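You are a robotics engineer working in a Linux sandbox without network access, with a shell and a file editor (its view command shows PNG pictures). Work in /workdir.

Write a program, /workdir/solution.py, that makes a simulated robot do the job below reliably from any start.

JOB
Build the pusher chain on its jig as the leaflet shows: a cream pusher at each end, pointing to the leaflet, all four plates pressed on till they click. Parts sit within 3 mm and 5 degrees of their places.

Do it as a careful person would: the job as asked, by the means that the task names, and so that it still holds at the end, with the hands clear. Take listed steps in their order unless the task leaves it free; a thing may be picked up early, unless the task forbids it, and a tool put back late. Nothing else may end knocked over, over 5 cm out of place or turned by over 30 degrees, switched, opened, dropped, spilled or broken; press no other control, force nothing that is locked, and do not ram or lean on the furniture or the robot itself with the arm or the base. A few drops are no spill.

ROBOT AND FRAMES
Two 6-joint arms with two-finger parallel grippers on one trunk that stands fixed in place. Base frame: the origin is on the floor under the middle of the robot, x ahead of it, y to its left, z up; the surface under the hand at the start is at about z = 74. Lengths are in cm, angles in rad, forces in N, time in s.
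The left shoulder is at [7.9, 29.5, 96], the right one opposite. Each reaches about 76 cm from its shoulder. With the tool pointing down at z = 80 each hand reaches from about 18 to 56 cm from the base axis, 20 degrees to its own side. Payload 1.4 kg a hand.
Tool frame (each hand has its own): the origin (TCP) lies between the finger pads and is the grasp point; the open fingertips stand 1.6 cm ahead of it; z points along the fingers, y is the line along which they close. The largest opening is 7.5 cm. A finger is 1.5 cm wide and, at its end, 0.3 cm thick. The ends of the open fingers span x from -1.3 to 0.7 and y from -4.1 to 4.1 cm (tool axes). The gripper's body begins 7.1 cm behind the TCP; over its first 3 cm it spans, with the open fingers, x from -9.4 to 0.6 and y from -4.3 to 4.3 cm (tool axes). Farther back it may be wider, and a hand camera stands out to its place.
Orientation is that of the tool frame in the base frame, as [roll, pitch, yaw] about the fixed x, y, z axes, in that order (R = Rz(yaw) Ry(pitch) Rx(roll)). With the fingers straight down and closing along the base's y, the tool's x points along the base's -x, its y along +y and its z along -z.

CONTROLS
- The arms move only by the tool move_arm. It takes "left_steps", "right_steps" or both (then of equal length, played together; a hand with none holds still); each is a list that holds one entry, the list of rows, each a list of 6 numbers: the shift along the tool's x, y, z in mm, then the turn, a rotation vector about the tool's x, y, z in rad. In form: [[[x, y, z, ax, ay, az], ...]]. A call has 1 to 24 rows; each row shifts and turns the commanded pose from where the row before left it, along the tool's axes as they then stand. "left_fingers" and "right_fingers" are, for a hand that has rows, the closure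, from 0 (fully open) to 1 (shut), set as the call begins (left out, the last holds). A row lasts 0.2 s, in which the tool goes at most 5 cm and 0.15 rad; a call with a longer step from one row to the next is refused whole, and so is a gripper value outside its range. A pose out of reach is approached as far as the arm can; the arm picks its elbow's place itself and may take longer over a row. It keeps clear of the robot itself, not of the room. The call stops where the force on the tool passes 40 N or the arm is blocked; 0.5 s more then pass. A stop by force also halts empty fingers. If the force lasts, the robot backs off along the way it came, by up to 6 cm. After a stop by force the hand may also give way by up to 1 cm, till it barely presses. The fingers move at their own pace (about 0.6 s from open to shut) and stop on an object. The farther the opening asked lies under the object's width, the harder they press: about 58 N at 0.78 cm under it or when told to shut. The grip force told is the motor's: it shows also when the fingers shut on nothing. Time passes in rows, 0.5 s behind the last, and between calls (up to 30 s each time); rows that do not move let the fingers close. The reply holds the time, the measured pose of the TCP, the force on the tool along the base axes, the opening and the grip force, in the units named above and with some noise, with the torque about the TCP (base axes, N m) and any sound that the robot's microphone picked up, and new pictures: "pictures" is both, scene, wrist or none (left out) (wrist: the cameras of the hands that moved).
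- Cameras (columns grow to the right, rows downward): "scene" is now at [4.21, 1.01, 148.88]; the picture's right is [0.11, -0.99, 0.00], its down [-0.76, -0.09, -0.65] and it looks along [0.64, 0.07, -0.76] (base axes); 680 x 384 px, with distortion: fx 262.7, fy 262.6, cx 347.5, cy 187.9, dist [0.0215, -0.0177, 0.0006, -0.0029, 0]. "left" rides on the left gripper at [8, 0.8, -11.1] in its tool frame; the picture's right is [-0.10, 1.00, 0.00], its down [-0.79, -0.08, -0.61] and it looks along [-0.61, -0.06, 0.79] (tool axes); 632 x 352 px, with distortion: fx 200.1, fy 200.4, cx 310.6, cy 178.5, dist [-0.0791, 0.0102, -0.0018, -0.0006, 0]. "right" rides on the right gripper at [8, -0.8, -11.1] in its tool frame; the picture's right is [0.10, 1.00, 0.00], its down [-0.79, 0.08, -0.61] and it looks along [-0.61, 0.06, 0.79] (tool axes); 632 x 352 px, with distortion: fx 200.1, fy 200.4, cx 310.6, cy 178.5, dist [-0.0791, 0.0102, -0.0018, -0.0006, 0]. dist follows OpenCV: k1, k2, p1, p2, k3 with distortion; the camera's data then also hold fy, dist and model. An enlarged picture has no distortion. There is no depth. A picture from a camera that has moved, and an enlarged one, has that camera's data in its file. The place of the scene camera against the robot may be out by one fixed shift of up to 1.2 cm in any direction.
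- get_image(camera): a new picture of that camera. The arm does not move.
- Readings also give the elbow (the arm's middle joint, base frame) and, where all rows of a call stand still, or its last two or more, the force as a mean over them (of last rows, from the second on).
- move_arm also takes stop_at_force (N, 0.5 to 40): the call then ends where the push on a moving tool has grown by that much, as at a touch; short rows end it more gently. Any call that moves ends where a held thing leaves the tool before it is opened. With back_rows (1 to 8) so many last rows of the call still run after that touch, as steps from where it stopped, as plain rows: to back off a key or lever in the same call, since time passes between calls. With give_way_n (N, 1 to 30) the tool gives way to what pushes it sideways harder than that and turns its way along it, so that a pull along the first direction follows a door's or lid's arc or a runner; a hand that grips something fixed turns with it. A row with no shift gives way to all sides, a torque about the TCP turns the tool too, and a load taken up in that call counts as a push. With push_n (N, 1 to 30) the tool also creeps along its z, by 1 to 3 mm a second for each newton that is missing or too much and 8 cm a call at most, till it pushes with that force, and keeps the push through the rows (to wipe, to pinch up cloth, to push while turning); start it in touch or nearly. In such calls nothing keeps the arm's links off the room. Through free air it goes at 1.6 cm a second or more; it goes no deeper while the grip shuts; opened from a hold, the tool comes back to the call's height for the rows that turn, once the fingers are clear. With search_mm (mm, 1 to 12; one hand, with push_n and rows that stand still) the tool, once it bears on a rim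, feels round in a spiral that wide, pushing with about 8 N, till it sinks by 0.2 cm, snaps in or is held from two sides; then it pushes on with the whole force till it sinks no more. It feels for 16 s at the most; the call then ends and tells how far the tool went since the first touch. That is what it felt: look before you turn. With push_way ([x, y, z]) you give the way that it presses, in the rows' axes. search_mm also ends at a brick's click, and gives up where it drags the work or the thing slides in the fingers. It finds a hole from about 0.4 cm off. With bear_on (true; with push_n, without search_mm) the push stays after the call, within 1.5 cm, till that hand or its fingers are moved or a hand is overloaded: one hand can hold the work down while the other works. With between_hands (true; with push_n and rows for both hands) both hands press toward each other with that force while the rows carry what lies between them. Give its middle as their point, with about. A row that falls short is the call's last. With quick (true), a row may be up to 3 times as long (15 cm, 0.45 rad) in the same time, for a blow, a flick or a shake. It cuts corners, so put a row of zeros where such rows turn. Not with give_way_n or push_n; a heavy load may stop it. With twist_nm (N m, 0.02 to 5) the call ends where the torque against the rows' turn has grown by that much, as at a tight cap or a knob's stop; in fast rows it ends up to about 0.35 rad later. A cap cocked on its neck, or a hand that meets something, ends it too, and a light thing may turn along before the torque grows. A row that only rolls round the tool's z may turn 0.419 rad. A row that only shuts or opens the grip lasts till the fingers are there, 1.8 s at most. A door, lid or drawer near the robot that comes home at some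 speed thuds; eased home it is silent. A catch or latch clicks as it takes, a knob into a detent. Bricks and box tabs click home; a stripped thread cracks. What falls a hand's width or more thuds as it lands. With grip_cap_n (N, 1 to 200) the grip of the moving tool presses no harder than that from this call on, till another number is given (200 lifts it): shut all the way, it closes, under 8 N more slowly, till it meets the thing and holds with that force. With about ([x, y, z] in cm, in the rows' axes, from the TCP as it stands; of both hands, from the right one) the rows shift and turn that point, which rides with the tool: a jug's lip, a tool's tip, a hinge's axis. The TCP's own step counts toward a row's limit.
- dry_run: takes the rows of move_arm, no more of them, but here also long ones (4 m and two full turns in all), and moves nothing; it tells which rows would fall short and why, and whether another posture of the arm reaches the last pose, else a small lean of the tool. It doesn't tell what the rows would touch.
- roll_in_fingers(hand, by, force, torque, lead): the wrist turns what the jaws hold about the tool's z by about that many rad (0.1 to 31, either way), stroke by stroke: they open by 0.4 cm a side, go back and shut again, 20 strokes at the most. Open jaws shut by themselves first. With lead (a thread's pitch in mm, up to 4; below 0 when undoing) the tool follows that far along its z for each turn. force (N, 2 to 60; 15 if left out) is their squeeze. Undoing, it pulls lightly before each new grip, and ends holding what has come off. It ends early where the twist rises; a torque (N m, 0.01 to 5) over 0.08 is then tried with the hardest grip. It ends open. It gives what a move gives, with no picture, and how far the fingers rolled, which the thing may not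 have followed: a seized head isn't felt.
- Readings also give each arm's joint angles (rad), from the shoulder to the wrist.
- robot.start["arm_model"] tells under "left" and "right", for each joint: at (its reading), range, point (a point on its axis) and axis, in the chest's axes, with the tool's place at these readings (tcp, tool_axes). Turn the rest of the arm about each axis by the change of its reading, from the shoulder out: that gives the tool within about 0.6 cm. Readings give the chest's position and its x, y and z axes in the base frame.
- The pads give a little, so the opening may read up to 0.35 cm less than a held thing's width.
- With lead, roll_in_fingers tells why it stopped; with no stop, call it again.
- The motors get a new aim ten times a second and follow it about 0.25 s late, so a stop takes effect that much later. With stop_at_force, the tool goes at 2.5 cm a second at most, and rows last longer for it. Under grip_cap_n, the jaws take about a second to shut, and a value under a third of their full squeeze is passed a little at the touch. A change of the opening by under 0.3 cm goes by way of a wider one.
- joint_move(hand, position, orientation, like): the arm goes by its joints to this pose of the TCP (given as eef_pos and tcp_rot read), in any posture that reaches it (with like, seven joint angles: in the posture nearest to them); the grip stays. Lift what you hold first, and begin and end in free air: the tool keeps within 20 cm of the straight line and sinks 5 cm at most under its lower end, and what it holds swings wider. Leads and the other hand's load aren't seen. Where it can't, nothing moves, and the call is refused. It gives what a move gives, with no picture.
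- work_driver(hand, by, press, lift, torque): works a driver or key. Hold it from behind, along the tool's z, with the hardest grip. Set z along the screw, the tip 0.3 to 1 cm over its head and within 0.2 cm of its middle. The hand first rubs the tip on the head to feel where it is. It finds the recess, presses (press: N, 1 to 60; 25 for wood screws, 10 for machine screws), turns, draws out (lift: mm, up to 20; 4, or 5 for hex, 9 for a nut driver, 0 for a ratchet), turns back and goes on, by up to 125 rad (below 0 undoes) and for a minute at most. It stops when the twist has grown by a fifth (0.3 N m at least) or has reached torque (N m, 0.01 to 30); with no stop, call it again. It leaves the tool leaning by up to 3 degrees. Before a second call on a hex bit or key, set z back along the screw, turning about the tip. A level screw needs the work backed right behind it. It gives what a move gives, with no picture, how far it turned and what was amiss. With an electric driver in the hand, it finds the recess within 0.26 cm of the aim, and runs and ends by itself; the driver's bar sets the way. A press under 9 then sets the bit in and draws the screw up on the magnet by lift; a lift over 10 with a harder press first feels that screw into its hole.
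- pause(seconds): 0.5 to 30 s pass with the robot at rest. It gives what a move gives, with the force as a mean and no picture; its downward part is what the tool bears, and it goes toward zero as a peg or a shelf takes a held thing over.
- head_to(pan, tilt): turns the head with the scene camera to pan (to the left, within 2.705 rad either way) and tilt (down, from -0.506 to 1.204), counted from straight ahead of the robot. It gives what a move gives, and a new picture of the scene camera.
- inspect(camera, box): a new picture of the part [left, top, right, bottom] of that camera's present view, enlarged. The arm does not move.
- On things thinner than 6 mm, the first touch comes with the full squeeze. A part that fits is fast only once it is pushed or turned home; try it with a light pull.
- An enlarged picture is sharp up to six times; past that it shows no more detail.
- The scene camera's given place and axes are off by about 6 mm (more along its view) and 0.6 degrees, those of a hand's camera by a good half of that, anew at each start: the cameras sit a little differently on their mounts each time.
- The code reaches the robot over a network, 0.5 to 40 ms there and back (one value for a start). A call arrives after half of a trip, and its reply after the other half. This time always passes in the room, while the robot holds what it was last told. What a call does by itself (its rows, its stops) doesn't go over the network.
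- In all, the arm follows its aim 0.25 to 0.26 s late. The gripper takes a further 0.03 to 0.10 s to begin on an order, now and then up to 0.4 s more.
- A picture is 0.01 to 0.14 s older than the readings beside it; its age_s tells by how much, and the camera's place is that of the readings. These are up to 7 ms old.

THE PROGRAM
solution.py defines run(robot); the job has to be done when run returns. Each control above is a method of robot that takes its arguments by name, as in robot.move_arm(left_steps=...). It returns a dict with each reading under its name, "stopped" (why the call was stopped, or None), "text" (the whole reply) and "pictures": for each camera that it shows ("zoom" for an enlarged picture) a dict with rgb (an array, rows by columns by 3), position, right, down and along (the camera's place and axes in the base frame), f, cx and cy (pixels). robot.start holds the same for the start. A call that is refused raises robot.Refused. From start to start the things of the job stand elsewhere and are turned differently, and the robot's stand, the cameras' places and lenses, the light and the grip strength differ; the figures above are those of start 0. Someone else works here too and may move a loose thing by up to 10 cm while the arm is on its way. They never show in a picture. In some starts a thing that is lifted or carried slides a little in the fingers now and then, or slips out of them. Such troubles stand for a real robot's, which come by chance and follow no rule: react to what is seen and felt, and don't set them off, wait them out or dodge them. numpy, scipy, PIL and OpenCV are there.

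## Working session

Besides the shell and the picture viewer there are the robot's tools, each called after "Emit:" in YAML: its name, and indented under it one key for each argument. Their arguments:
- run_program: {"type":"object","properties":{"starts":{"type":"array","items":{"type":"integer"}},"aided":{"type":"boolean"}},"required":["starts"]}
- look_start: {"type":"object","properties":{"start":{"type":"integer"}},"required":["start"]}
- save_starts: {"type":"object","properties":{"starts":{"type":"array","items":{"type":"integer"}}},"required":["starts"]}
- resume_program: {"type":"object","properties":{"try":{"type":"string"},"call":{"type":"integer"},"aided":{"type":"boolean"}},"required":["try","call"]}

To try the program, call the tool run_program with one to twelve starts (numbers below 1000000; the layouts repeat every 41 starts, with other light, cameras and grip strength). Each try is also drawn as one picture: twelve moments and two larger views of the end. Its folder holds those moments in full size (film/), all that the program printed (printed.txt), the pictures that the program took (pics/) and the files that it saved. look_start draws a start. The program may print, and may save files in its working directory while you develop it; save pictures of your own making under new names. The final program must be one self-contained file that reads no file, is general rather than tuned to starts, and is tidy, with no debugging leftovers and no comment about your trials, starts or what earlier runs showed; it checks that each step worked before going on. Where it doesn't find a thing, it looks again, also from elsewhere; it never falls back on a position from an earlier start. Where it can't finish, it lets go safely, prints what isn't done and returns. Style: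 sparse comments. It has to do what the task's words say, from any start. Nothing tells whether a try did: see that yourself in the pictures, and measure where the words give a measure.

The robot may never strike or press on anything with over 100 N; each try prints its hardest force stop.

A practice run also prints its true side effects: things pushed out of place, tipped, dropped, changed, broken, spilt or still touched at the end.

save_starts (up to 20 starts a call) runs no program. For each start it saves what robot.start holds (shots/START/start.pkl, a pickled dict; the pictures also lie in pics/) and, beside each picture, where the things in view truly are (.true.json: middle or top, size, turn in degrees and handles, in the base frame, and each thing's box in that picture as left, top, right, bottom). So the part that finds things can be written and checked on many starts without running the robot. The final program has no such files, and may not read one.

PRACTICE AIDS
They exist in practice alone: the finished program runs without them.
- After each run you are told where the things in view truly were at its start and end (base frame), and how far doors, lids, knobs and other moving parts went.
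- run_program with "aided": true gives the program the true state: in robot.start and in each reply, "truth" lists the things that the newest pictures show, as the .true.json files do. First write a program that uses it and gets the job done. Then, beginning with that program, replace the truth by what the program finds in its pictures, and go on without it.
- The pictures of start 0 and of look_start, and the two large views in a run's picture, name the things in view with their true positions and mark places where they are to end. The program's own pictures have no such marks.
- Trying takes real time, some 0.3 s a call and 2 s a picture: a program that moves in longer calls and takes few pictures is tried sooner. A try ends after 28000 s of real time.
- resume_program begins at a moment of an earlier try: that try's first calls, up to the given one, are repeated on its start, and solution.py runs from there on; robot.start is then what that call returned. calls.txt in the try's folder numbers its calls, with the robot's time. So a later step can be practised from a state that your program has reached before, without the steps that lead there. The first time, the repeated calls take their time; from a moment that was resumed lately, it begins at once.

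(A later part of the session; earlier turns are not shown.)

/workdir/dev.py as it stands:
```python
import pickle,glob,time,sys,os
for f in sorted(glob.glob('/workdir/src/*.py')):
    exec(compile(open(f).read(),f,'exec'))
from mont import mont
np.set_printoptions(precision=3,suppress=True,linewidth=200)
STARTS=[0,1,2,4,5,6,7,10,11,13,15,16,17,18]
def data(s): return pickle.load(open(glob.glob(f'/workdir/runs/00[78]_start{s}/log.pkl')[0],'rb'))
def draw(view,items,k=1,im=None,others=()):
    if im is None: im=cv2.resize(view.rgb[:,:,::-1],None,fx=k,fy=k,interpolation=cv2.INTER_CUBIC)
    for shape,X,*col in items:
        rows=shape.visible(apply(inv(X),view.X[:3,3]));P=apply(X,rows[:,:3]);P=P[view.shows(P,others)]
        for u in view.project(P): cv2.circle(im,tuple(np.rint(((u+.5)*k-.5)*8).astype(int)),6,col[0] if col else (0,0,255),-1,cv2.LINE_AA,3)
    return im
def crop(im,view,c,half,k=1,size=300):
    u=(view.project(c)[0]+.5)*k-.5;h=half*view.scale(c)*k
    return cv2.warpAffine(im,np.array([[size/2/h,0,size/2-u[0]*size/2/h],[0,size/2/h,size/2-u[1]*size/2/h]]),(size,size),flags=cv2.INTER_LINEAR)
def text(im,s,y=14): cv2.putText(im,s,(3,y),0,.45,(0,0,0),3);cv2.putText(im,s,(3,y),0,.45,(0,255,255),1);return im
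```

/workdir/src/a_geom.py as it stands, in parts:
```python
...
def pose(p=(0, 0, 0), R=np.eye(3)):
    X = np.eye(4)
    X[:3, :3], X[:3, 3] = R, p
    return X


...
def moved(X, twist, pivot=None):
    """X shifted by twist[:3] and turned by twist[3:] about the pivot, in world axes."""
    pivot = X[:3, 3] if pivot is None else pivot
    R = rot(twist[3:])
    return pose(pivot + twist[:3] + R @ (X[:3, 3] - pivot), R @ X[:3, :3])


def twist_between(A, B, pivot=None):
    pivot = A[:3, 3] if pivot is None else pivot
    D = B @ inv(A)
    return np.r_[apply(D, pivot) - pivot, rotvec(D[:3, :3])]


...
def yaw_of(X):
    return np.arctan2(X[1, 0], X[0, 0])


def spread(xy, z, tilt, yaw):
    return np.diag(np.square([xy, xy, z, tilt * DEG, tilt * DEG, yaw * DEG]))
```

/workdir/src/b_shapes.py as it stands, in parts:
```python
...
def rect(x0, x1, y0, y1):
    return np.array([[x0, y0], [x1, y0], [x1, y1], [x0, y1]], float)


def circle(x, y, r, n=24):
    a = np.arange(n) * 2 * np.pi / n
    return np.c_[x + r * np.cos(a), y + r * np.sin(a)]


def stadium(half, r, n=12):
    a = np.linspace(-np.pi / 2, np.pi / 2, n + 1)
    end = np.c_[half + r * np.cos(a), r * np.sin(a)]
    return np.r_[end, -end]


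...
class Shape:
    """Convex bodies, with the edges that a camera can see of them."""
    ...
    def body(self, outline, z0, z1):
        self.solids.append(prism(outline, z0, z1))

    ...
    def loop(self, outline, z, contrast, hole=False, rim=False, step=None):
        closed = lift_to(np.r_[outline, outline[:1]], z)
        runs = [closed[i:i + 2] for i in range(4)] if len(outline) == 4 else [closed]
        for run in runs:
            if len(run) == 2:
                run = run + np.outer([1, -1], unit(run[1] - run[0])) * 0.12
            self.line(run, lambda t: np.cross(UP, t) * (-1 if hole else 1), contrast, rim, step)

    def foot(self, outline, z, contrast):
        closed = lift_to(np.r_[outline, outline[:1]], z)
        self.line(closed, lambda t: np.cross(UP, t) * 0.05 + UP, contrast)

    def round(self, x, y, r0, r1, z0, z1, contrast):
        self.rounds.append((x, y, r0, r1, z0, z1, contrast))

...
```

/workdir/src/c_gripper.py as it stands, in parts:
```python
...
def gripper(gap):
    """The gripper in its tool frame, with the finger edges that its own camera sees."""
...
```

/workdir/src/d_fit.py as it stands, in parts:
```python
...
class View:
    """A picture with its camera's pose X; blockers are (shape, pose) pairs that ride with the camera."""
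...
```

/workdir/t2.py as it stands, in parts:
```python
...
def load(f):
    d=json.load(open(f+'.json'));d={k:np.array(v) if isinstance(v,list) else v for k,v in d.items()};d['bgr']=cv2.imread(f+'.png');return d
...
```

View /workdir/start0/pics/000_scene.png

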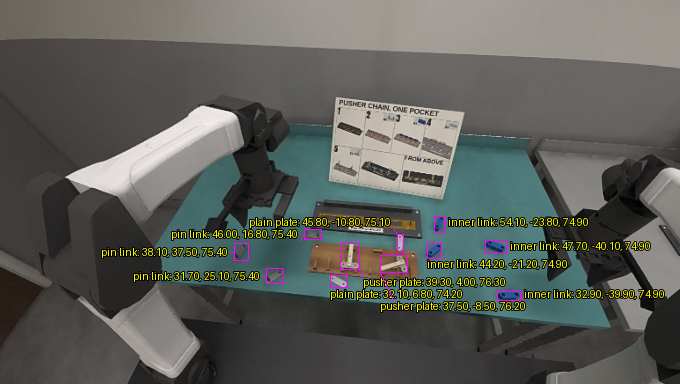

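```bash
cd /workdir && cat e3.py e2.py bundle.py t9.py mont.py; ls runs tmp | head -100
```

```text
def proj(P,X):
    v=np.atleast_2d(X)-P['position'];c=np.stack([v@P['right'],v@P['down'],v@P['along']],1)
    n=c[:,:2]/c[:,2:];r2=(n*n).sum(1,keepdims=True);n=n*(1+P['dist'][0]*r2+P['dist'][1]*r2*r2);return n*P['f']+[P['cx'],P['cy']]
def run(robot):
    L=Hand(robot,'left');R=Hand(robot,'right');rng=np.random.default_rng(1)
    def park(H):
        s=-SIGN[H.side];goq(H,[13.5,50*s,96],tool(70*s,-15))
    park(L);park(R)
    r=robot.head_to(pan=0.,tilt=1.05);P=r['pictures']['scene'];truth=r['truth']
    hsv=cv2.cvtColor(P['rgb'],cv2.COLOR_RGB2HSV);m=(hsv[...,0]>=17)&(hsv[...,0]<35)&(hsv[...,1]>120)
    m[:,:200]=0;m[:,480:]=0;m[:110]=0
    v,u=np.nonzero(m);d=P['along']+P['right']*(np.median(u)-P['cx'])/P['f']+P['down']*(np.median(v)-P['cy'])/P['f'];c=P['position']+d*(75.5-P['position'][2])/d[2]
    print(c)
    tiles=[]
    for x0,x1,y0,y1 in [(c[0]-8,c[0]+13,c[1]-4,c[1]+28),(c[0]-8,c[0]+13,c[1]-28,c[1]+4),(c[0]-25,c[0]-5,c[1]-4,c[1]+28),(c[0]-25,c[0]-5,c[1]-28,c[1]+4),(18,46,10,56),(42,72,5,56),(18,46,-52,-8),(42,72,-52,-3)]:
        uv=proj(P,np.array([[x,y,75] for x in(x0,x1) for y in(y0,y1)]))
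        b=[*uv.min(0),*uv.max(0)];tiles.append(robot.inspect(camera='scene',box=[int(x) for x in b])['pictures']['zoom'])
    for H in (L,R):
        s=-SIGN[H.side]
        goq(H,[30,32*s,88],tool(0,0),fingers=0.)
        H.robot.move_arm(**{H.side+'_steps':[[[0.]*6]*2]})
        for f in (0.,0.7):
            goq(H,[30,32*s,88],tool(0,0),fingers=f);snap(H,'finger',H.p+H.R@[0,0,0.],7 if f==0 else 4)
        goq(H,H.cp,H.cR,fingers=0.)
        for k in range(10):
            while True:
                p=rng.uniform([c[0]-16,-6,83],[c[0]+3,24,92]);p[1]=p[1]*s+c[1];T=tool(s*rng.uniform(-110,95),rng.uniform(-25,20),rng.uniform(-8,8))
                cp=p+T@[8,0,-11.1];v=c-[4,0,0]-cp
                if margin(ik(H.side,p,T))>0.03 and v@(T@[-.61,0,.79])/np.linalg.norm(v)>0.87:break
            goq(H,p,T);snap(H,'cal')
        for t in truth:
            if t['name']=='leaflet':continue
            ce=np.array(t['centre'])
            if (ce[1]>0)!=(s>0):continue
            for rep in range(2 if 'plate' in t['name'] else 1):
              for it in range(300):
                yaw=t['yaw']+rng.choice([0,180])+(90 if t['name']=='pusher plate' else 0)+rng.normal()*it/5
                T=tool(yaw,rng.uniform(-15-it/8,15));p=ce+T@[0,0,-5.5-rep*2]
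                if margin(ik(H.side,p,T))>0.03 and p[2]>79.5:
                    goq(H,p,T,fingers=0.5);snap(H,t['name'],ce,8);LOG[-1]['truth']=t;break
            goq(H,H.cp+[0,0,0],H.cR)
        park(H)
    pickle.dump(dict(scene=P,tiles=tiles,truth=truth,log=LOG),open('log.pkl','wb'))
def tool(yaw,pitch,roll=0): return Rz(np.radians(yaw))@Rx(np.radians(roll))@DOWN@Ry(np.radians(pitch))
def goq(H,p,R,**kw):
    q0=ik(H.side,H.cp,H.cR);q1=ik(H.side,np.array(p,float),R)
    assert margin(q1)>0,(p,q1)
    n=max(2,int(max(np.linalg.norm(H.cp-p)/2.5,np.abs(q1-q0).max()/0.08,np.linalg.norm(logR(H.cR.T@R))/0.09))+1)
    rows=[];cp,cR=H.cp,H.cR
    for k in range(1,n+1):
        pk,Rk=fk(H.side,q0+(q1-q0)*k/n)
        rows.append([float(x) for x in (*(cR.T@(pk-cp)*10),*logR(cR.T@Rk))]);cp,cR=pk,Rk
    rows+=[[0.]*6]*2
    for i in range(0,len(rows),24):
        a={H.side+'_steps':[rows[i:i+24]]}
        if 'fingers' in kw:a[H.side+'_fingers']=kw['fingers']
        r=H.robot.move_arm(**a);H.take(r)
        if r['stopped'] or 'reach' in r['text']:print('STOP',r['text'])
    H.cp,H.cR=cp,cR;H.qc=q1
def snap(H,tag,target=None,half=4.,cam=None):
    cam=cam or H.side
    r=H.robot.get_image(camera=cam);P=r['pictures'][cam]
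    e=dict(tag=tag,side=H.side,r={k:v for k,v in H.r.items() if k not in('pictures','truth')},qc=H.qc,pic=P)
    if target is not None:
        v=np.array(target)-P['position'];c=np.array([v@P['right'],v@P['down'],v@P['along']])
        n=c[:2]/c[2];r2=n@n;n=n*(1+P['dist'][0]*r2+P['dist'][1]*r2*r2);u=n*P['f']+[P['cx'],P['cy']];h=half/c[2]*P['f']
        b=[max(0,u[0]-h),max(0,u[1]-h*.56),min(632,u[0]+h),min(352,u[1]+h*.56)]
        e['zoom']=H.robot.inspect(camera=cam,box=[int(x) for x in b])['pictures']['zoom']
    LOG.append(e)
def run(robot):
    L=Hand(robot,'left');R=Hand(robot,'right')
    rng=np.random.default_rng(0)
    goq(L,[40,18,90],tool(0,0))
    for tag,H,c,views in [('pin',L,[46,16.8,75.4],[(0,0,82),(0,-35,82),(80,-30,82),(80,20,83)]),('plate',L,[32.1,6.8,74.2],[(-20,20,82),(-20,-25,82)]),('pusher',L,[39.3,4,76.3],[(0,20,84),(0,-30,84),(-90,-30,84),(80,0,84)]),
                          ('jigL',L,[52,10,75.5],[(0,-20,84),(80,22,83)])]:
        for yaw,pitch,z in views:
            T=tool(yaw,pitch);d=T@[-.61,0,.79];p=np.array(c)-d*(z-c[2]-2)/abs(d[2])*0.55+T@[-1.5,0,0];p[2]=max(p[2],z-1)+1
            if margin(ik(H.side,p,T))<0:print('skip',tag,yaw,pitch);continue
            goq(H,p,T);snap(H,tag,c,7)
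    for k in range(45):
        while True:
            p=rng.uniform([36,-6,84],[54,26,93]);T=tool(rng.uniform(-110,95),rng.uniform(-25,20),rng.uniform(-8,8))
            cp=p+T@[8,0,-11.1];v=np.array([48,0,75])-cp
            if margin(ik('left',p,T))>0.03 and v@(T@[-.61,0,.79])/np.linalg.norm(v)>0.87:break
        goq(L,p,T);snap(L,'cal')
    goq(L,[35,35,92],tool(0,0))
    goq(R,[38,-22,90],tool(0,0))
    for tag,H,c,views in [('inner',R,[44.2,-21.2,74.9],[(0,20,82),(40,-35,82),(-50,-30,82)]),('jigR',R,[50,-14,76],[(0,-35,84),(-60,15,84)])]:
        for yaw,pitch,z in views:
            T=tool(yaw,pitch);d=T@[-.61,0,.79];p=np.array(c)-d*(z-c[2]-2)/abs(d[2])*0.55+T@[-1.5,0,0];p[2]=max(p[2],z-1)+1
            if margin(ik(H.side,p,T))<0:print('skip',tag,yaw,pitch);continue
            goq(H,p,T);snap(H,tag,c,7)
    goq(R,[38,-4,86],tool(-80,0),fingers=0.)
    goq(L,[28,14,86],tool(-60,-10));snap(L,'finger',[38,-4,87],9)
    goq(R,[38,-4,86],tool(-40,0),fingers=0.);snap(L,'finger',[38,-4,86],6)
    goq(R,[38,-4,86],tool(20,0),fingers=0.);snap(L,'finger',[38,-4,86],6)
    goq(R,[38,-4,86],tool(30,0),fingers=1.);snap(L,'finger',[38,-4,86],6)
    pickle.dump(LOG,open('log.pkl','wb'))
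from scipy.spatial import cKDTree
def bundle(g,free,groups,iters=4,gs=0.15,verbose=True):
    # groups: dict(X0,X,cov,pivot,obs=[(build(g),view,others)])
    g=dict(g);g0=dict(g)
    for it in range(iters):
        H=np.eye(len(free))/gs**2;b=H@np.array([g0[k]-g[k] for k in free]);cache={};sup=[];back=[]
        def shape(build,k=None):
            if (build,k) not in cache: cache[build,k]=build(g if k is None else {**g,k:g[k]+1e-3})
            return cache[build,k]
        for G in groups:
            X=G['X'];piv=G.get('pivot',X[:3,3]);PJ=[];probes=[]
            for build,V,others in G['obs']:
                p=Probe(V,shape(build),X,piv,G.get('reach',6),others)
                if p.count<8:continue
                eye=apply(inv(X),V.X[:3,3]);cols=[]
                for k in free:
                    r2=shape(build,k).visible(eye)[:,:3];d,i=cKDTree(r2).query(p.rows[:,:3]);dv=(r2[i]-p.rows[:,:3])/1e-3;dv[d>1e-2]=0
                    cols.append(((dv@X[:3,:3].T)*p.J[:,:3]).sum(1))
                PJ.append(np.array(cols).T);probes.append(p)
            if not probes:continue
            mean=twist_between(X,G['X0'],piv)
            x,info,support=settle(probes,mean,G['cov'],np.zeros(6),(2,1.5,1,.8,.6) if it else (3,3,2,2))
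            n=len(probes);J=np.concatenate([np.c_[p.J,np.tile(np.eye(n)[i],(p.count,1))] for i,p in enumerate(probes)]);K=np.concatenate(PJ)
            off,w=(np.concatenate(a) for a in zip(*(p.peaks() for p in probes)))
            wd=[3,2,1.5,1,1,.8,.8,.8,.8][it];miss=off-(J[:,:6]@x)[:,None];pull=w**2*np.exp(-.5*(miss/wd)**2);tot=pull.sum(1)+1e-9;W=tot/(tot+.15);r=(pull*off).sum(1)/tot
            Pr=np.eye(6+n)/.3**2;Pr[:6,:6]=np.linalg.inv(G['cov']);A=J.T@(J*W[:,None])+Pr;B=J.T@(K*W[:,None]);a=J.T@(W*r)+Pr@np.r_[mean,np.zeros(n)]
            H+=K.T@(K*W[:,None])-B.T@np.linalg.solve(A,B);b+=K.T@(W*r)-B.T@np.linalg.solve(A,a);sup.append(support.mean());back.append((G,A,B,a,piv))
        d=np.linalg.solve(H,b);bl=[]
        for k,v in zip(free,d):g[k]+=v
        for G,A,B,a,piv in back:
            x=np.linalg.solve(A,a-B@d);G['X']=moved(G['X'],x[:6],piv);bl+=list(x[6:])
        if verbose:print(it,'support',np.mean(sup).round(3),'step',np.abs(d).max().round(4),'bloom',np.mean(bl).round(2),np.std(bl).round(2))
    sd=np.sqrt(np.diag(np.linalg.inv(H)))
    print({k:round(float(g[k]),3) for k in g});print('sd',{k:round(float(s),3) for k,s in zip(free,sd)})
    return g
exec(open('dev.py').read());exec(open('geo.py').read());exec(open('bundle.py').read())
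groups=[];S=pusher(P0)
for s in STARTS:
    D=data(s)
    for e in D['log']+(pickle.load(open('runs/006_start0/log.pkl','rb'))[6:9] if s==0 else []):
        if e['tag']=='pusher':e['truth']=[t for t in D['truth'] if t['name']=='pusher plate'][0]
        if 'truth' in e and e['truth']['tilt']<8 and e['truth']['name']=='pusher plate':
            t=e['truth'];V=handview(e,'zoom');X=truepose(t);cov=spread(.8,.8,4,4)
            f=max((fit(S,X,[V],cov,rounds=3) for k in range(2)),key=lambda f:f.score)
            if f.score>.45:groups.append(dict(X0=X,X=f.X,cov=cov,obs=[(pusher,V,())],reach=10))
g=bundle(P0,'bw b0 b1 bz vr v0 v1'.split(),groups,9,gs=.5)
ims=[]
for G in groups[::4][:6]:
    b,V,_=G['obs'][0];ims.append(crop(draw(V,[(b(g),G['X'])],2),V,apply(G['X'],[0,2,.8]),4.8,2,430))
mont(ims,'tmp/a.png',3)
import sys,cv2,numpy as np
def mont(files,out,cols=2,scale=1.0,label=True):
    ims=[]
    for f in files:
        im=cv2.imread(f) if isinstance(f,str) else f
        if scale!=1: im=cv2.resize(im,None,fx=scale,fy=scale,interpolation=cv2.INTER_AREA if scale<1 else cv2.INTER_CUBIC)
        im=im.copy()
        if label and isinstance(f,str): cv2.putText(im,f.split('/')[-1][:-4],(3,13),0,0.45,(0,255,255),1)
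        ims.append(im)
    h=max(i.shape[0] for i in ims);w=max(i.shape[1] for i in ims)
    rows=(len(ims)+cols-1)//cols
    M=np.zeros((rows*h,cols*w,3),np.uint8)
    for k,i in enumerate(ims): M[k//cols*h:k//cols*h+i.shape[0],k%cols*w:k%cols*w+i.shape[1]]=i
    cv2.imwrite(out,M)
if __name__=='__main__':
    mont(sys.argv[4:],sys.argv[1],int(sys.argv[2]),float(sys.argv[3]))
runs:
002_start1
003_start0
004_start0
005_start0
006_start0
007_start0
007_start1
008_start10
008_start11
008_start13
008_start15
008_start16
008_start17
008_start18
008_start2
008_start4
008_start5
008_start6
008_start7
009_start0

tmp:
a.png
b.png
```

```bash
cd /workdir && git init -q 2>/dev/null; cat > src/c_models.py <<'EOF'


# ---------------------------------------------------------------- the jig and the parts
# Jig frame: origin on the table amid the four pockets, x toward the fixed pin, y toward the leaflet.
# Part frame: origin amid the underside, x along the link, a pusher's bar along y.

PITCH, HALF, PLATE, RADIUS = 3.6, 1.8, 0.3, 0.9
POCKETS = (-10.8, -3.6, 3.6, 10.8)
FIXED_PIN = 16.2
FLOOR, FRAME = 1.2, 1.455
SHOULDER, PIN_TOP, INNER_TOP, BAR_TOP = 2.15, 2.81, 1.79, 1.28
BASE, RACK = (-16.249, 19.846, -4.182, 6.645), (-14.229, 17.828, -18.542, -9.064)
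RIBS = (-12.5, -8.7, -4.5, -0.7, 3.5, 7.3, 11.4, 15.3)


def add_pin(shape, x, z=0.0, edges=True):
    shape.body(circle(x, 0, 0.39, 12), z + PLATE, z + SHOULDER)
    shape.body(circle(x, 0, 0.248, 10), z + SHOULDER, z + 2.52)
    if edges:
        shape.round(x, 0, 0.39, 0.39, z + 0.4, z + SHOULDER - 0.05, ANY)
        shape.round(x, 0, 0.248, 0.248, z + SHOULDER + 0.03, z + 2.42, ANY)
        shape.round(x, 0, 0.248, 0.133, z + 2.42, z + PIN_TOP, ANY)
        shape.loop(circle(x, 0, 0.39), z + SHOULDER, ANY, step=0.12)
        shape.loop(circle(x, 0, 0.133), z + PIN_TOP, ANY, step=0.09)
        shape.loop(circle(x, 0, 0.393), z + PLATE, ANY, step=0.12)


def fixture_shape():
    shape = Shape(0.5)
    shape.body(rect(*BASE), 0, FLOOR)
    shape.loop(rect(*BASE), FLOOR, NEUTRAL, rim=True, step=1.0)
    shape.body(rect(-13.2, 16.8, 4.8, 5.8), FLOOR, 3.6)
    walls = [-14.258, *(x + s * 2.743 for x in POCKETS for s in (-1, 1)), 17.85]
    for a, b in zip(walls[::2], walls[1::2]):
        shape.body(rect(a, b, -0.931, 0.931), FLOOR, FRAME)
    shape.body(rect(walls[0], walls[-1], 0.931, 1.743), FLOOR, FRAME)
    shape.body(rect(walls[0], walls[-1], -1.743, -0.931), FLOOR, FRAME)
    shape.loop(rect(walls[0], walls[-1], -1.743, 1.743), FRAME, WARM, rim=True)
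    for x in POCKETS:
        shape.loop(rect(x - 2.743, x + 2.743, -0.931, 0.931), FRAME, WARM, hole=True, rim=True, step=0.3)
    add_pin(shape, FIXED_PIN, FLOOR, edges=False)
    shape.loop(rect(-3.779, 7.374, -3.775, -2.21), 1.236, BRIGHT, step=0.4)
    for x, y in itertools.product((-15.275, 18.876), (-3.192, 5.713)):
        shape.loop(circle(x, y, 0.55), 1.261, BRIGHT, step=0.3)
    shape.body(rect(*RACK), 0, 0.557)
    shape.loop(rect(*RACK), 0.557, WARM, rim=True, step=0.6)
    shape.foot(rect(*RACK), 0, WARM)
    for x in (-13.084, 16.651):
        shape.loop(circle(x, -10.233, 0.55), 0.618, ANY, step=0.3)
    for x in RIBS:
        shape.body(rect(x, x + 0.8, -17.65, -14.15), 0.557, 1.6)
    for x in (-3.6, 4.4):
        shape.body(rect(x, x + 2.75, -10.65, -9.9), 0.557, 1.9)
    return shape


def plate_shape(holes=True):
    shape = Shape(0.15)
    shape.body(stadium(HALF, RADIUS, 6), 0, PLATE)
    shape.loop(stadium(HALF, RADIUS), PLATE, ANY)
    for x in (-HALF, HALF) if holes else ():
        shape.loop(circle(x, 0, 0.25), PLATE, ANY, hole=True, step=0.1)
    return shape


def pin_link_shape():
    shape = plate_shape(holes=False)
    for x in (-HALF, HALF):
        add_pin(shape, x)
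    return shape


def inner_link_shape():
    shape = Shape(0.15)
    shape.body(stadium(HALF, RADIUS, 6), 0, PLATE)
    shape.body(stadium(HALF, RADIUS, 6), INNER_TOP - PLATE, INNER_TOP)
    shape.loop(stadium(HALF, RADIUS), INNER_TOP, ANY)
    shape.foot(stadium(HALF, RADIUS), 0, BLUE)
    for x in (-HALF, HALF):
        shape.loop(circle(x, 0, 0.405), INNER_TOP, BRIGHT, hole=True, step=0.1)
        shape.body(circle(x, 0, 0.86, 12), PLATE, INNER_TOP - PLATE)
        shape.round(x, 0, 0.86, 0.86, 0.35, INNER_TOP - 0.35, BLUE)
    return shape


def pusher_shape():
    shape = plate_shape()
    shape.body(rect(-0.6, 0.6, -0.7, 6.51), PLATE, BAR_TOP)
    shape.body(rect(-0.7, 0.7, 0.5, 2.9), 0, PLATE)
    shape.loop(rect(-0.6, 0.6, -0.7, 6.51), BAR_TOP, BRIGHT, step=0.2)
    for y in (0.097, 2.209):
        shape.loop(circle(0, y, 0.3), BAR_TOP, ANY, step=0.12)
    return shape


FIXTURE = fixture_shape()
PIN, INNER, PLAIN, PUSHER = "pin link", "inner link", "plain plate", "pusher plate"
SHAPES = {PIN: pin_link_shape(), INNER: inner_link_shape(), PLAIN: plate_shape(), PUSHER: pusher_shape()}
EOF
cat > src/c_kin.py <<'EOF'


# ---------------------------------------------------------------- the arms' kinematics

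SIDES = {"left": -1.0, "right": 1.0}
LOWEST = np.array([-2.5, -1.5, 0.43, -1.53, 0.1, -2.05])
HIGHEST = np.array([3.0, 2.05, 3.0, 1.53, 3.05, 2.05])
HAND = np.array([4.4, 0, 16.63])
DOWN = np.diag([-1.0, 1.0, -1.0])


def shoulder(side):
    return np.array([6.0, -30 * SIDES[side], 96.0])


def chain(side, q):
    """The tool's pose, and a point and the direction of each joint's axis."""
    s = SIDES[side]
    R, p, points, axes = np.eye(3), shoulder(side), [], []
    for offset, axis, turn, angle in (((0, 0, 0), (0, 0, s), rz, s * q[0]), ((2, 0, 0), (0, 1, 0), ry, q[1]),
                                      ((0, 0, 26.4), (0, 1, 0), ry, q[2]), ((-6, 0, 24.5), (0, 1, 0), ry, q[3]),
                                      ((0, 0, 7.4), (s, 0, 0), rx, s * (q[4] - np.pi / 2)),
                                      ((0, 0, 0), (0, 0, s), rz, s * q[5])):
        p = p + R @ offset
        points.append(p)
        axes.append(R @ axis)
        R = R @ turn(angle)
    return pose(p + R @ HAND, R), np.array(points), np.array(axes)


def forward(side, q):
    return chain(side, q)[0]


def jacobian(side, q):
    X, points, axes = chain(side, q)
    return np.c_[np.cross(axes, X[:3, 3] - points), axes].T


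def joints_for(side, X):
    """Joint angles for one pose or a stack of poses; a pose too far away gives a negative elbow."""
    s, R = SIDES[side], X[..., :3, :3]
    wrist = X[..., :3, 3] - R @ HAND - shoulder(side)
    yaw = np.arctan2(wrist[..., 1], wrist[..., 0])
    ahead = np.cos(yaw)[..., None] * R[..., 0, :] + np.sin(yaw)[..., None] * R[..., 1, :]
    aside = np.cos(yaw)[..., None] * R[..., 1, :] - np.sin(yaw)[..., None] * R[..., 0, :]
    pitch = np.arctan2(ahead[..., 2], R[..., 2, 2]) % (2 * np.pi)
    out = np.hypot(wrist[..., 0], wrist[..., 1]) - 2 - 7.4 * np.sin(pitch)
    high = wrist[..., 2] - 7.4 * np.cos(pitch)
    upper, lower, crank = 26.4, np.hypot(24.5, 6), np.arctan2(6, 24.5)
    cosine = (out ** 2 + high ** 2 - upper ** 2 - lower ** 2) / (2 * upper * lower)
    bend = np.arccos(np.clip(cosine, -1, 1))
    lean = np.arctan2(out, high) - np.arctan2(lower * np.sin(bend), upper + lower * np.cos(bend))
    return np.stack([s * yaw, lean, bend + crank - np.sqrt(2 * np.maximum(cosine - 1, 0)), pitch - lean - bend - crank,
                     np.pi / 2 - s * np.arcsin(np.clip(aside[..., 2], -1, 1)),
                     s * np.arctan2(aside[..., 0], aside[..., 1])], -1)


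def leeway(q):
    return np.minimum(q - LOWEST, HIGHEST - q).min(-1)


def tool(yaw, pitch=0.0, roll=0.0):
    """Fingers down; at yaw 0 the camera is on the robot's side, and pitch leans it toward the table."""
    return rz(yaw) @ rx(roll) @ DOWN @ ry(pitch)


def mount(side):
    k = -SIDES[side]
    axes = [[-0.0972 * k, -0.788, -0.608], [0.995, -0.0775 * k, -0.0585 * k], [0, -0.611, 0.792]]
    return pose([8.04, 0.82 * k, -11.1], Rotation.from_matrix(axes).as_matrix())
EOF
cat >> dev.py <<'EOF'
MOUNT={s:mount(s) for s in SIDES}
def toolpose(e):
    r=e['r'];s=e['side'];return pose(r[s+'_eef_pos'],Rotation.from_euler('xyz',r[s+'_tcp_rot']).as_matrix())
def qof(e): return np.delete(np.array(e['r'][e['side']+'_joint angles']),2)
def handview(e,key='pic'):
    V=View(e[key]);gap=round(e['r'][e['side']+'_finger_gap'],1);V.blockers=[(gripper(gap),inv(MOUNT[e['side']]))];return V
def truepose(t):
    off={'pin link':[0,0,1.4],'inner link':[0,0,.9],'plain plate':[0,0,.15],'pusher plate':[0,2.8,.65]}[t['name']];R=rz(t['yaw']*DEG)
    return pose(np.array(t['centre'])-R@off,R)
JIGS=pickle.load(open('/workdir/jigs.pkl','rb'))
EOF
cat > t1.py <<'EOF'
exec(open('dev.py').read())
log=pickle.load(open('runs/006_start0/log.pkl','rb'))
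e=log[20];print(e['r']['text']);print(forward('left',qof(e)),toolpose(e),joints_for('left',toolpose(e)),qof(e),e['qc'])
print(toolpose(e)@MOUNT['left'],View(e['pic']).X)
print(JIGS[0])
for i in (0,3):
  print(np.linalg.norm(joints_for('left',np.array([toolpose(e) for e in log[11:50]]))-[qof(e) for e in log[11:50]],axis=1).max())
EOF
python t1.py
```

```text
t: 97.9
left_eef_pos: [44.83, 25.23, 90.49]
left_tcp_rot: [3.042, 0.213, 2.307]
left_wrist_force: [1.8, -0.3, 0.5]
left_mean force: [1.41, -0.71, -1.13]
left_moment: [0.02, 0.02, 0.03]
left_finger_gap: 7.51
left_grip_force: 0.0
left_joint angles: [0.168, 0.405, 0.0, 1.625, 0.883, 1.52, -0.649]
left_elbow: [18.19, 27.91, 120.3]
right_eef_pos: [28.97, -41.9, 96.8]
right_tcp_rot: [-3.131, -0.005, 3.138]
right_wrist_force: [-0.5, 0.7, -0.1]
right_mean force: [0.11, -0.1, -0.1]
right_moment: [-0.06, -0.01, -0.01]
right_finger_gap: 7.51
right_grip_force: 0.2
right_joint angles: [-0.405, 0.101, 0.0, 1.768, 1.274, 1.583, -0.401]
right_elbow: [10.31, -31.79, 122.29]
left joints allow a turn about the tool's z of: [1.396, -2.793]
chest position: [0.0, 0.01, 95.99]
chest axes: [[1.0, 0.0, 0.0], [0.0, 1.0, 0.0], [0.0, 0.0, 1.0]]
head pan, tilt: [0.113, 0.869]
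[[-0.657  0.722  0.215 44.833]
 [ 0.724  0.684 -0.088 25.251]
 [-0.21   0.098 -0.973 90.474]
 [ 0.     0.     0.     1.   ]] [[-0.656  0.723  0.215 44.83 ]
 [ 0.724  0.684 -0.089 25.23 ]
 [-0.211  0.097 -0.973 90.49 ]
 [ 0.     0.     0.     1.   ]] [ 0.168  0.404  1.625  0.883  1.519 -0.65 ] [ 0.168  0.405  1.625  0.883  1.52  -0.649] [ 0.167  0.389  1.627  0.885  1.515 -0.653]
[[ 0.783  0.33   0.527 37.761]
 [ 0.61  -0.569 -0.551 32.603]
 [ 0.118  0.753 -0.647 99.665]
 [ 0.     0.     0.     1.   ]] [[ 0.783  0.33   0.528 37.7  ]
 [ 0.611 -0.568 -0.551 32.56 ]
 [ 0.118  0.754 -0.647 99.66 ]
 [ 0.     0.     0.     1.   ]]
[[ 0.01   1.     0.001 52.259]
 [-1.     0.01  -0.001  2.299]
 [-0.001 -0.001  1.    74.067]
 [ 0.     0.     0.     1.   ]]
0.00897247435498955
0.00897247435498955
```

```bash
cd /workdir && cat > t1.py <<'EOF'
exec(open('dev.py').read())
out={}
for s in ['A']+STARTS:
    log=pickle.load(open('runs/006_start0/log.pkl','rb')) if s=='A' else data(s)['log']
    J=JIGS[0 if s=='A' else s];J=pose([J[0,3],J[1,3],74],rz(yaw_of(J)))
    rows=[]
    for i,e in enumerate(log):
        if e['tag']!='cal':continue
        V=handview(e);piv=toolpose(e)[:3,3]+[0,0,10]
        f=max((fit(FIXTURE,J,[V],spread(1,1,3,3),pivot=piv,rounds=3) for k in range(2)),key=lambda f:f.score)
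        rows.append(dict(side=e['side'],q=joints_for(e['side'],toolpose(e)),qc=e['qc'],C=inv(f.X)@V.X,told=V.X,score=f.score,count=f.count,info=f.info,piv=piv,X=f.X,F=e['r'][e['side']+'_mean force']))
    out[s]=dict(J=J,rows=rows);print(s,np.round([r['score'] for r in rows],2))
pickle.dump(out,open('cal.pkl','wb'))
EOF
time python t1.py
```

```text
A [0.87 0.88 0.93 0.91 0.87 0.86 0.87 0.89 0.87 0.9  0.87 0.87 0.94 0.91 0.88 0.88 0.86 0.89 0.91 0.88 0.92 0.79 0.9  0.94 0.9  0.91 0.87 0.88 0.89 0.88 0.85 0.92 0.86 0.79 0.76 0.96 0.85 0.87 0.9
 0.81 0.9  0.94 0.82 0.88 0.89]
0 [0.86 0.88 0.93 0.86 0.92 0.85 0.95 0.92 0.85 0.88 0.84 0.86 0.74 0.85 0.89 0.83 0.89 0.87 0.86 0.86]
1 [0.82 0.85 0.88 0.88 0.78 0.9  0.9  0.87 0.87 0.88 0.87 0.78 0.74 0.82 0.84 0.82 0.75 0.8  0.76 0.81]
2 [0.86 0.79 0.82 0.85 0.81 0.87 0.86 0.85 0.83 0.83 0.81 0.82 0.82 0.8  0.7  0.86 0.81 0.87 0.83 0.86]
4 [0.87 0.92 0.82 0.9  0.9  0.89 0.91 0.85 0.89 0.89 0.89 0.87 0.92 0.9  0.89 0.85 0.89 0.88 0.88 0.9 ]
5 [0.74 0.75 0.8  0.81 0.78 0.77 0.81 0.81 0.77 0.78 0.63 0.8  0.78 0.68 0.72 0.83 0.63 0.81 0.74 0.78]
6 [0.82 0.8  0.8  0.83 0.79 0.79 0.8  0.81 0.79 0.77 0.76 0.74 0.86 0.76 0.57 0.74 0.79 0.76 0.75 0.78]
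7 [0.74 0.77 0.81 0.76 0.73 0.79 0.76 0.77 0.71 0.79 0.8  0.66 0.77 0.74 0.8  0.79 0.71 0.79 0.78 0.77]
10 [0.84 0.89 0.85 0.81 0.88 0.84 0.82 0.83 0.83 0.87 0.82 0.91 0.78 0.83 0.82 0.91 0.69 0.78 0.66 0.76]
11 [0.68 0.76 0.71 0.72 0.76 0.71 0.78 0.73 0.82 0.77 0.67 0.73 0.69 0.62 0.73 0.77 0.63 0.71 0.7  0.71]
13 [0.82 0.86 0.87 0.82 0.82 0.79 0.82 0.84 0.84 0.83 0.76 0.83 0.71 0.79 0.93 0.71 0.79 0.81 0.63 0.78]
15 [0.83 0.84 0.84 0.84 0.81 0.83 0.82 0.84 0.81 0.81 0.65 0.83 0.78 0.73 0.74 0.77 0.86 0.81 0.82 0.86]
16 [0.83 0.82 0.88 0.9  0.83 0.87 0.82 0.84 0.86 0.84 0.82 0.72 0.82 0.83 0.84 0.81 0.78 0.81 0.74 0.85]
17 [0.89 0.88 0.91 0.89 0.92 0.88 0.85 0.89 0.89 0.88 0.86 0.86 0.86 0.83 0.75 0.81 0.82 0.86 0.83 0.86]
18 [0.77 0.85 0.79 0.84 0.78 0.87 0.81 0.79 0.8  0.86 0.83 0.78 0.72 0.75 0.71 0.79 0.81 0.83 0.8  0.78]
real	0m52.027s
user	1m22.510s
sys	0m0.371s
```

```bash
cd /workdir && cat > t2.py <<'EOF'
exec(open('dev.py').read())
from scipy.optimize import least_squares
cal=pickle.load(open('cal.pkl','rb'))
def torque(side,q):
    X,P,A=chain(side,q)
    ms=[((P[1]+P[2])/2,1.3,2),((P[2]+P[3])/2,1.0,3),(P[4],.6,4),(P[4]+(X[:3,3]-P[4])*.4,.9,6)]
    return np.array([sum(np.cross(c-P[j],[0,0,-9.81*m])@A[j]/100 for c,m,n in ms if j<n) for j in range(6)])
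rows=cal['A']['rows'];J=cal['A']['J'];side='left'
T=np.array([torque(side,r['q']) for r in rows]);print(T.mean(0),T.std(0))
Q=np.array([r['q'] for r in rows]);QC=np.array([r['qc'] for r in rows]);D=np.sign(np.r_[[np.zeros(6)],np.diff(QC,axis=0)])
print('q std',Q.std(0))
def res(x,use):
    x=x*use;dq,comp,bl,gain,mo,jg,ba=x[:6],x[6:12],x[12:18],x[18:24],x[24:30],x[30:33],x[33:39]
    out=[]
    for r,t,d in zip(rows,T,D):
        Xr=forward(side,r['q']);M=inv(Xr)@r['told']
        X=forward(side,r['q']+dq+comp*t+bl*np.sign(t)*0+bl*d+gain*(r['q']-Q.mean(0)));X=moved(X,ba,shoulder(side))
        C=X@M@pose(mo[:3],rot(mo[3:]));Jt=moved(J,np.r_[jg[:2],0,0,0,jg[2]]);Cm=Jt@r['C']
        tw=twist_between(C,Cm,X[:3,3]+X[:3,2]*8)
        out.append(tw)
    return np.array(out)
sig=np.r_[[.03]*6,[.02]*6,[.01]*6,[.02]*6,[.35]*3,[.008]*3,1,1,.02,[.3]*3,[.01]*3]
for name,groups in [('none',[5]),('mount',[4,5]),('dq',[0,4,5]),('dq+comp',[0,1,4,5]),('dq+bl',[0,2,4,5]),('dq+comp+bl',[0,1,2,4,5]),('+gain',[0,1,2,3,4,5]),('all',[0,1,2,3,4,5,6])]:
    use=np.concatenate([np.full(n,float(i in groups)) for i,n in enumerate([6,6,6,6,6,3,6])])
    f=least_squares(lambda x:np.r_[(res(x,use)/[.05,.05,.05,.003,.003,.003]).ravel(),x/sig],np.zeros(39),x_scale=sig)
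    R=res(f.x,use);print(name,'rms mm',R[:,:3].std(0)*10,'deg',np.degrees(R[:,3:].std(0)))
    x=f.x;print('   dq',np.degrees(x[:6]),'comp',np.degrees(x[6:12]),'\n   bl',np.degrees(x[12:18]),'gain',x[18:24],'\n   mount',x[24:27],np.degrees(x[27:30]),'jig',x[30:33],'base',x[33:36],np.degrees(x[36:]))
EOF
time python t2.py
```

```text
[ 0.     9.651  4.848  0.016 -0.023 -0.002] [0.    1.454 0.241 0.241 0.114 0.012]
q std [0.171 0.22  0.339 0.231 0.148 0.914]
none rms mm [5.921 3.91  2.527] deg [1.007 0.599 0.214]
   dq [0. 0. 0. 0. 0. 0.] comp [0. 0. 0. 0. 0. 0.] 
   bl [0. 0. 0. 0. 0. 0.] gain [0. 0. 0. 0. 0. 0.] 
   mount [0. 0. 0.] [0. 0. 0.] jig [ 1.203 -0.799  0.06 ] base [0. 0. 0.] [0. 0. 0.]
mount rms mm [1.801 2.28  2.149] deg [1.042 0.734 0.168]
   dq [0. 0. 0. 0. 0. 0.] comp [0. 0. 0. 0. 0. 0.] 
   bl [0. 0. 0. 0. 0. 0.] gain [0. 0. 0. 0. 0. 0.] 
   mount [1.374 0.02  0.103] [ 1.285 -3.305  4.68 ] jig [ 0.465 -1.094 -0.02 ] base [0. 0. 0.] [0. 0. 0.]
dq rms mm [1.029 1.223 0.823] deg [0.22  0.262 0.176]
   dq [-0.356  0.072  0.57   1.524  0.898 -4.847] comp [-0.  0.  0. -0. -0.  0.] 
   bl [-0. -0.  0.  0. -0. -0.] gain [ 0. -0.  0.  0. -0.  0.] 
   mount [ 0.185 -0.403 -0.259] [-0.197  0.082  0.457] jig [-0.191  0.165 -0.004] base [0. 0. 0.] [0. 0. 0.]
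dq+comp rms mm [0.668 1.098 0.753] deg [0.249 0.163 0.163]
   dq [-0.345 -1.107 -0.014  2.201  0.957 -4.856] comp [0.    0.062 0.064 0.959 1.596 0.325] 
   bl [ 0. -0.  0. -0. -0.  0.] gain [ 0. -0. -0.  0. -0. -0.] 
   mount [ 0.173 -0.726  0.082] [-0.027 -0.006  0.358] jig [-0.29   0.221 -0.004] base [0. 0. 0.] [0. 0. 0.]
dq+bl rms mm [0.908 0.747 0.732] deg [0.216 0.253 0.106]
   dq [-0.299  0.287  0.175  1.693  0.915 -4.797] comp [ 0.  0.  0.  0. -0. -0.] 
   bl [-0.166 -0.07  -0.034 -0.065 -0.075 -0.043] gain [ 0.  0.  0. -0. -0. -0.] 
   mount [ 0.16  -0.445 -0.266] [-0.216  0.121  0.412] jig [-0.126  0.107 -0.003] base [0. 0. 0.] [0. 0. 0.]
dq+comp+bl rms mm [0.545 0.635 0.631] deg [0.242 0.171 0.091]
   dq [-0.324 -0.741 -0.491  2.304  0.96  -4.861] comp [-0.     0.06   0.074  0.953  1.204  0.426] 
   bl [-0.152 -0.048  0.037  0.022 -0.071 -0.039] gain [ 0. -0.  0. -0. -0.  0.] 
   mount [ 0.165 -0.716  0.026] [-0.079  0.032  0.345] jig [-0.187  0.169 -0.004] base [0. 0. 0.] [0. 0. 0.]
+gain rms mm [0.404 0.5   0.565] deg [0.227 0.187 0.088]
   dq [-0.313 -0.218 -0.13   2.003  0.954 -4.861] comp [ 0.     0.068 -0.073  1.627  1.307 -0.122] 
   bl [-0.143 -0.035  0.057 -0.001 -0.063 -0.005] gain [-0.009  0.     0.008  0.024  0.005 -0.002] 
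   mount [ 0.169 -0.556 -0.201] [-0.026  0.024  0.348] jig [-0.021  0.085 -0.004] base [0. 0. 0.] [0. 0. 0.]
all rms mm [0.351 0.494 0.476] deg [0.144 0.182 0.048]
   dq [-0.34   0.049 -0.09   2.659  0.627 -4.902] comp [-0.     0.098 -0.152  1.425  0.797  0.109] 
   bl [-0.151 -0.041  0.047 -0.009 -0.048 -0.024] gain [-0.003 -0.002  0.007  0.017 -0.002 -0.001] 
   mount [ 0.179 -0.494 -0.217] [ 0.019 -0.009  0.327] jig [-0.056  0.091 -0.004] base [ 0.005 -0.008 -0.47 ] [-0.088 -0.976  0.038]
real	0m36.720s
user	0m41.903s
sys	0m0.072s
```

```bash
cd /workdir && cat > t3.py <<'EOF'
exec(open('dev.py').read())
import matplotlib
EOF
python t3.py; cat > t3.py <<'EOF'
exec(open('dev.py').read())
cal=pickle.load(open('cal.pkl','rb'))
rows=cal['A']['rows']
Q=np.array([r['q'] for r in rows]);QC=np.array([r['qc'] for r in rows]);D=np.r_[[np.zeros(6)],np.diff(QC,axis=0)]
for j in range(6):
    o=np.argsort(D[:,j]);print(j);print(np.round(D[o,j]*1000).astype(int));print(np.round((QC-Q)[o,j]*1000).astype(int))
for s in STARTS:
  for side in SIDES:
    rows=[r for r in cal[s]['rows'] if r['side']==side]
    Q=np.array([r['q'] for r in rows]);QC=np.array([r['qc'] for r in rows]);D=np.diff(QC,axis=0);E=(QC-Q)[1:]*1000
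    print(s,side[0],' | '.join('%5.1f %5.1f'%(np.mean(E[D[:,j]<-.02,j]),np.mean(E[D[:,j]>.02,j])) for j in range(6)))
EOF
python t3.py 2>/dev/null
```

```text
0
[-509 -457 -390 -341 -328 -308 -274 -200 -186 -168 -149 -140 -137 -109  -95  -61  -47  -43  -34  -24  -23  -15   -4    0    7   31   44   61   65   93  107  154  168  170  174  181  181  254  257
  258  277  306  314  314  408]
[-2  1  1 -2 -1 -3  0 -1 -2  1 -2 -2 -4 -2 -2  2 -3 -2  1  0 -3 -3 -3  7  4  4  6  5  2  6  4  2  6  6  6  6  9  8  7  3  6  5  4  7  5]
1
[-618 -614 -452 -383 -373 -292 -286 -265 -245 -220 -192 -176 -176 -170 -122 -111 -110  -96  -92  -70  -54  -20    0   32   33   56   67   78  105  105  127  158  161  187  210  217  266  285  316
  327  363  375  497  561  586]
[-12 -13 -14 -20 -18 -19 -19 -15 -20 -14 -21 -15 -22 -15 -13 -24 -19 -18 -19 -15 -18 -11  12   7   3   4   7   2   8   9  11  10  11   3  12   4   5  12   2  16   8   1   9   8  16]
2
[-1000  -830  -724  -719  -565  -548  -505  -466  -452  -376  -339  -251  -211  -207  -151  -150  -141  -111   -98   -29   -28    -7     0     5    31   120   122   227   231   231   233   245   266
   276   279   376   385   430   435   455   503   552   631   880   930]
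[-14  -4 -20   3  -1   4 -13  -2  16  -5  -4   9  -4  11  12   0  -4  11  -2  -7   1   4  -7   2   5  15   7   7  11   4   9   5  11  10  14  15  13  13   9  10  14   4   8   4   5]
3
[-711 -427 -400 -389 -380 -359 -334 -327 -303 -264 -259 -252 -232 -215 -193 -173 -168 -144 -121 -101  -37  -35  -21  -10    0    7   11   22   66   67   89  119  193  207  260  274  360  385  406
  469  483  564  567  621  697]
[ -4  -6 -10  -7  -4  -3  -9 -12  -2  -3  -5 -10  -9  -6  -4  -3  -9   2  -4 -14  -9  -2   2   4   7  -8   1  -8   2   5  -1   4  -3   5  -5  -4   7  -2  -1   0  11   7  18   5  12]
4
[-388 -337 -334 -330 -289 -278 -242 -225 -213 -181 -178 -173 -139 -134  -86  -84  -83  -70  -48  -21  -17   -1    0    7   12   23   24   39   41   70  100  106  116  118  122  146  154  194  204
  215  276  280  284  487  576]
[ -7 -10  -4  -8  -3  -4 -11  -5  -9  -7  -5  -3  -4  -7  -3  -7  -4  -4  -4  -1  -8  -3  12   3   4   7   2   8   9   6   8   6   5   5   5   4   5   7   5   7   7   9   8   8   8]
5
[-2290 -2032 -2014 -1785 -1731 -1110 -1046 -1038  -959  -883  -845  -836  -790  -780  -658  -643  -529  -249   -53   -19     0     3     9   164   277   318   347   374   390   466   498   531   688
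   790   849   960  1015  1020  1066  1149  1815  2270  2316  2461  2471]
[-4 -2 -3 -5 -3 -2 -6 -5 -2 -9 -6 -9 -4 -5 -8 -9 -2 -1 -5  2 -2  3  5 11  8  9 10 13  9  2 12  7  8  8  7  8 10  7 11  6 10 15 10  6 10]
0 l  -0.2   4.9 | -10.3  14.8 | -15.8  -1.6 |  -4.2  10.0 |  -2.4   8.5 |  -3.0   6.1
0 r  -5.2   2.6 | -18.2   7.9 |  -3.2  13.4 |  -9.8   1.8 |  -5.1   6.0 |  -5.8   3.8
1 l  -5.3   0.4 |  -9.8   8.9 |  -4.9   7.0 |  -9.5   3.2 |  -6.4   7.6 |  -6.6   3.1
1 r  -5.7   3.9 | -12.0  14.6 | -11.9   0.7 |  -0.6   7.9 |  -7.0   4.3 |  -7.4   5.4
2 l  -1.4   4.8 | -10.3  14.8 | -10.5   5.1 |  -2.1   5.5 |  -6.7   4.8 |  -4.6   6.8
2 r  -4.1   1.7 | -17.8  14.3 |  -9.3  14.9 |  -6.2   6.8 |  -6.8   5.0 |  -6.4   3.7
4 l  -3.2   3.2 | -14.3  12.5 |  -8.3   5.1 |  -7.0   3.8 |  -5.7   6.2 |  -6.5   5.6
4 r  -3.1   3.0 | -10.9  15.5 | -13.2   1.6 |  -1.0   9.0 |  -5.9   5.5 |  -3.5   6.1
5 l  -2.7   5.7 | -10.3   7.5 |  -3.8   7.8 |  -3.7   2.8 |  -4.9   7.4 |  -2.5   3.4
5 r  -3.2   2.3 | -14.0  10.5 |  -5.9   7.0 |  -2.2   1.6 |  -7.5   5.9 |  -7.4   4.2
6 l  -2.1   1.0 | -17.1  10.2 |  -4.1  11.9 |  -9.7  16.1 |  -4.8   8.0 |  -4.3   4.0
6 r  -3.4   2.5 | -13.8  12.2 |  -6.0   7.7 |  -7.2   2.9 |  -8.0   5.0 |  -5.5   6.0
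7 l  -2.1   3.6 | -13.4  12.5 |  -9.0   4.8 |  -4.0   6.6 |  -4.3   4.9 |  -8.7   5.3
7 r  -3.9   2.5 | -12.5   9.8 |  -9.5   4.8 |  -2.7   3.7 |  -5.4   7.1 |  -6.2   6.6
10 l  -1.6   3.0 | -10.8  12.0 | -10.1   1.4 |  -6.2   4.6 |  -5.2   5.9 |  -2.5   5.6
10 r  -2.8   3.6 | -13.2   8.7 |   0.3   9.4 | -10.0   1.2 |  -3.0   8.5 |  -4.2   8.0
11 l  -2.4   3.4 | -15.7   6.7 |  -0.6   6.5 |  -7.4   2.4 |  -7.4   6.7 |  -6.2   7.6
11 r  -5.6   1.9 |  -9.3   9.0 |  -3.7   4.9 |  -1.9   0.4 |  -7.9   5.1 |  -3.3   6.9
13 l  -2.0   3.5 | -14.4  13.3 |  -8.8   6.7 |  -6.7   3.8 |  -5.6   9.4 |  -8.1   6.0
13 r  -3.8   3.5 | -16.4   8.8 |  -0.2   5.8 |  -5.9   3.4 |  -7.1   3.9 |  -7.8   3.8
15 l  -1.4   4.6 | -11.5  13.8 | -17.7   2.4 |  -2.0   7.7 |  -6.8   8.7 |  -5.3   6.3
15 r  -4.9   1.8 | -13.1  15.2 | -10.9   7.6 |  -5.6  29.9 |  -5.9   7.2 |  -7.3   4.2
16 l  -4.7   4.0 | -10.0   9.6 |  -7.2   4.0 |  -3.0   4.4 |  -4.5   4.6 |  -6.1   2.5
16 r  -5.1   6.2 | -12.2  14.7 | -10.8   4.8 |  -0.8   3.0 |  -6.1   8.5 |  -7.7   7.1
17 l  -2.8   4.2 | -13.4   9.3 |  -5.5   9.1 |  -8.1   6.0 |  -5.7   6.8 |  -3.8   1.9
17 r  -2.8   3.5 | -16.9  10.8 |  -6.1   9.1 |  -8.6   3.0 |  -4.8   6.5 |  -3.6   4.3
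18 l  -2.5   2.9 | -15.6  13.9 |  -9.1   9.0 |  -5.3   5.1 |  -6.5   9.2 |  -4.7   5.9
18 r  -3.7   3.4 | -12.9   8.5 |  -0.9   8.6 |  -5.7  -0.1 |  -3.5   6.5 |  -6.6   4.7Traceback (most recent call last):
  File "/workdir/t3.py", line 2, in <module>
    import matplotlib
ModuleNotFoundError: No module named 'matplotlib'
```

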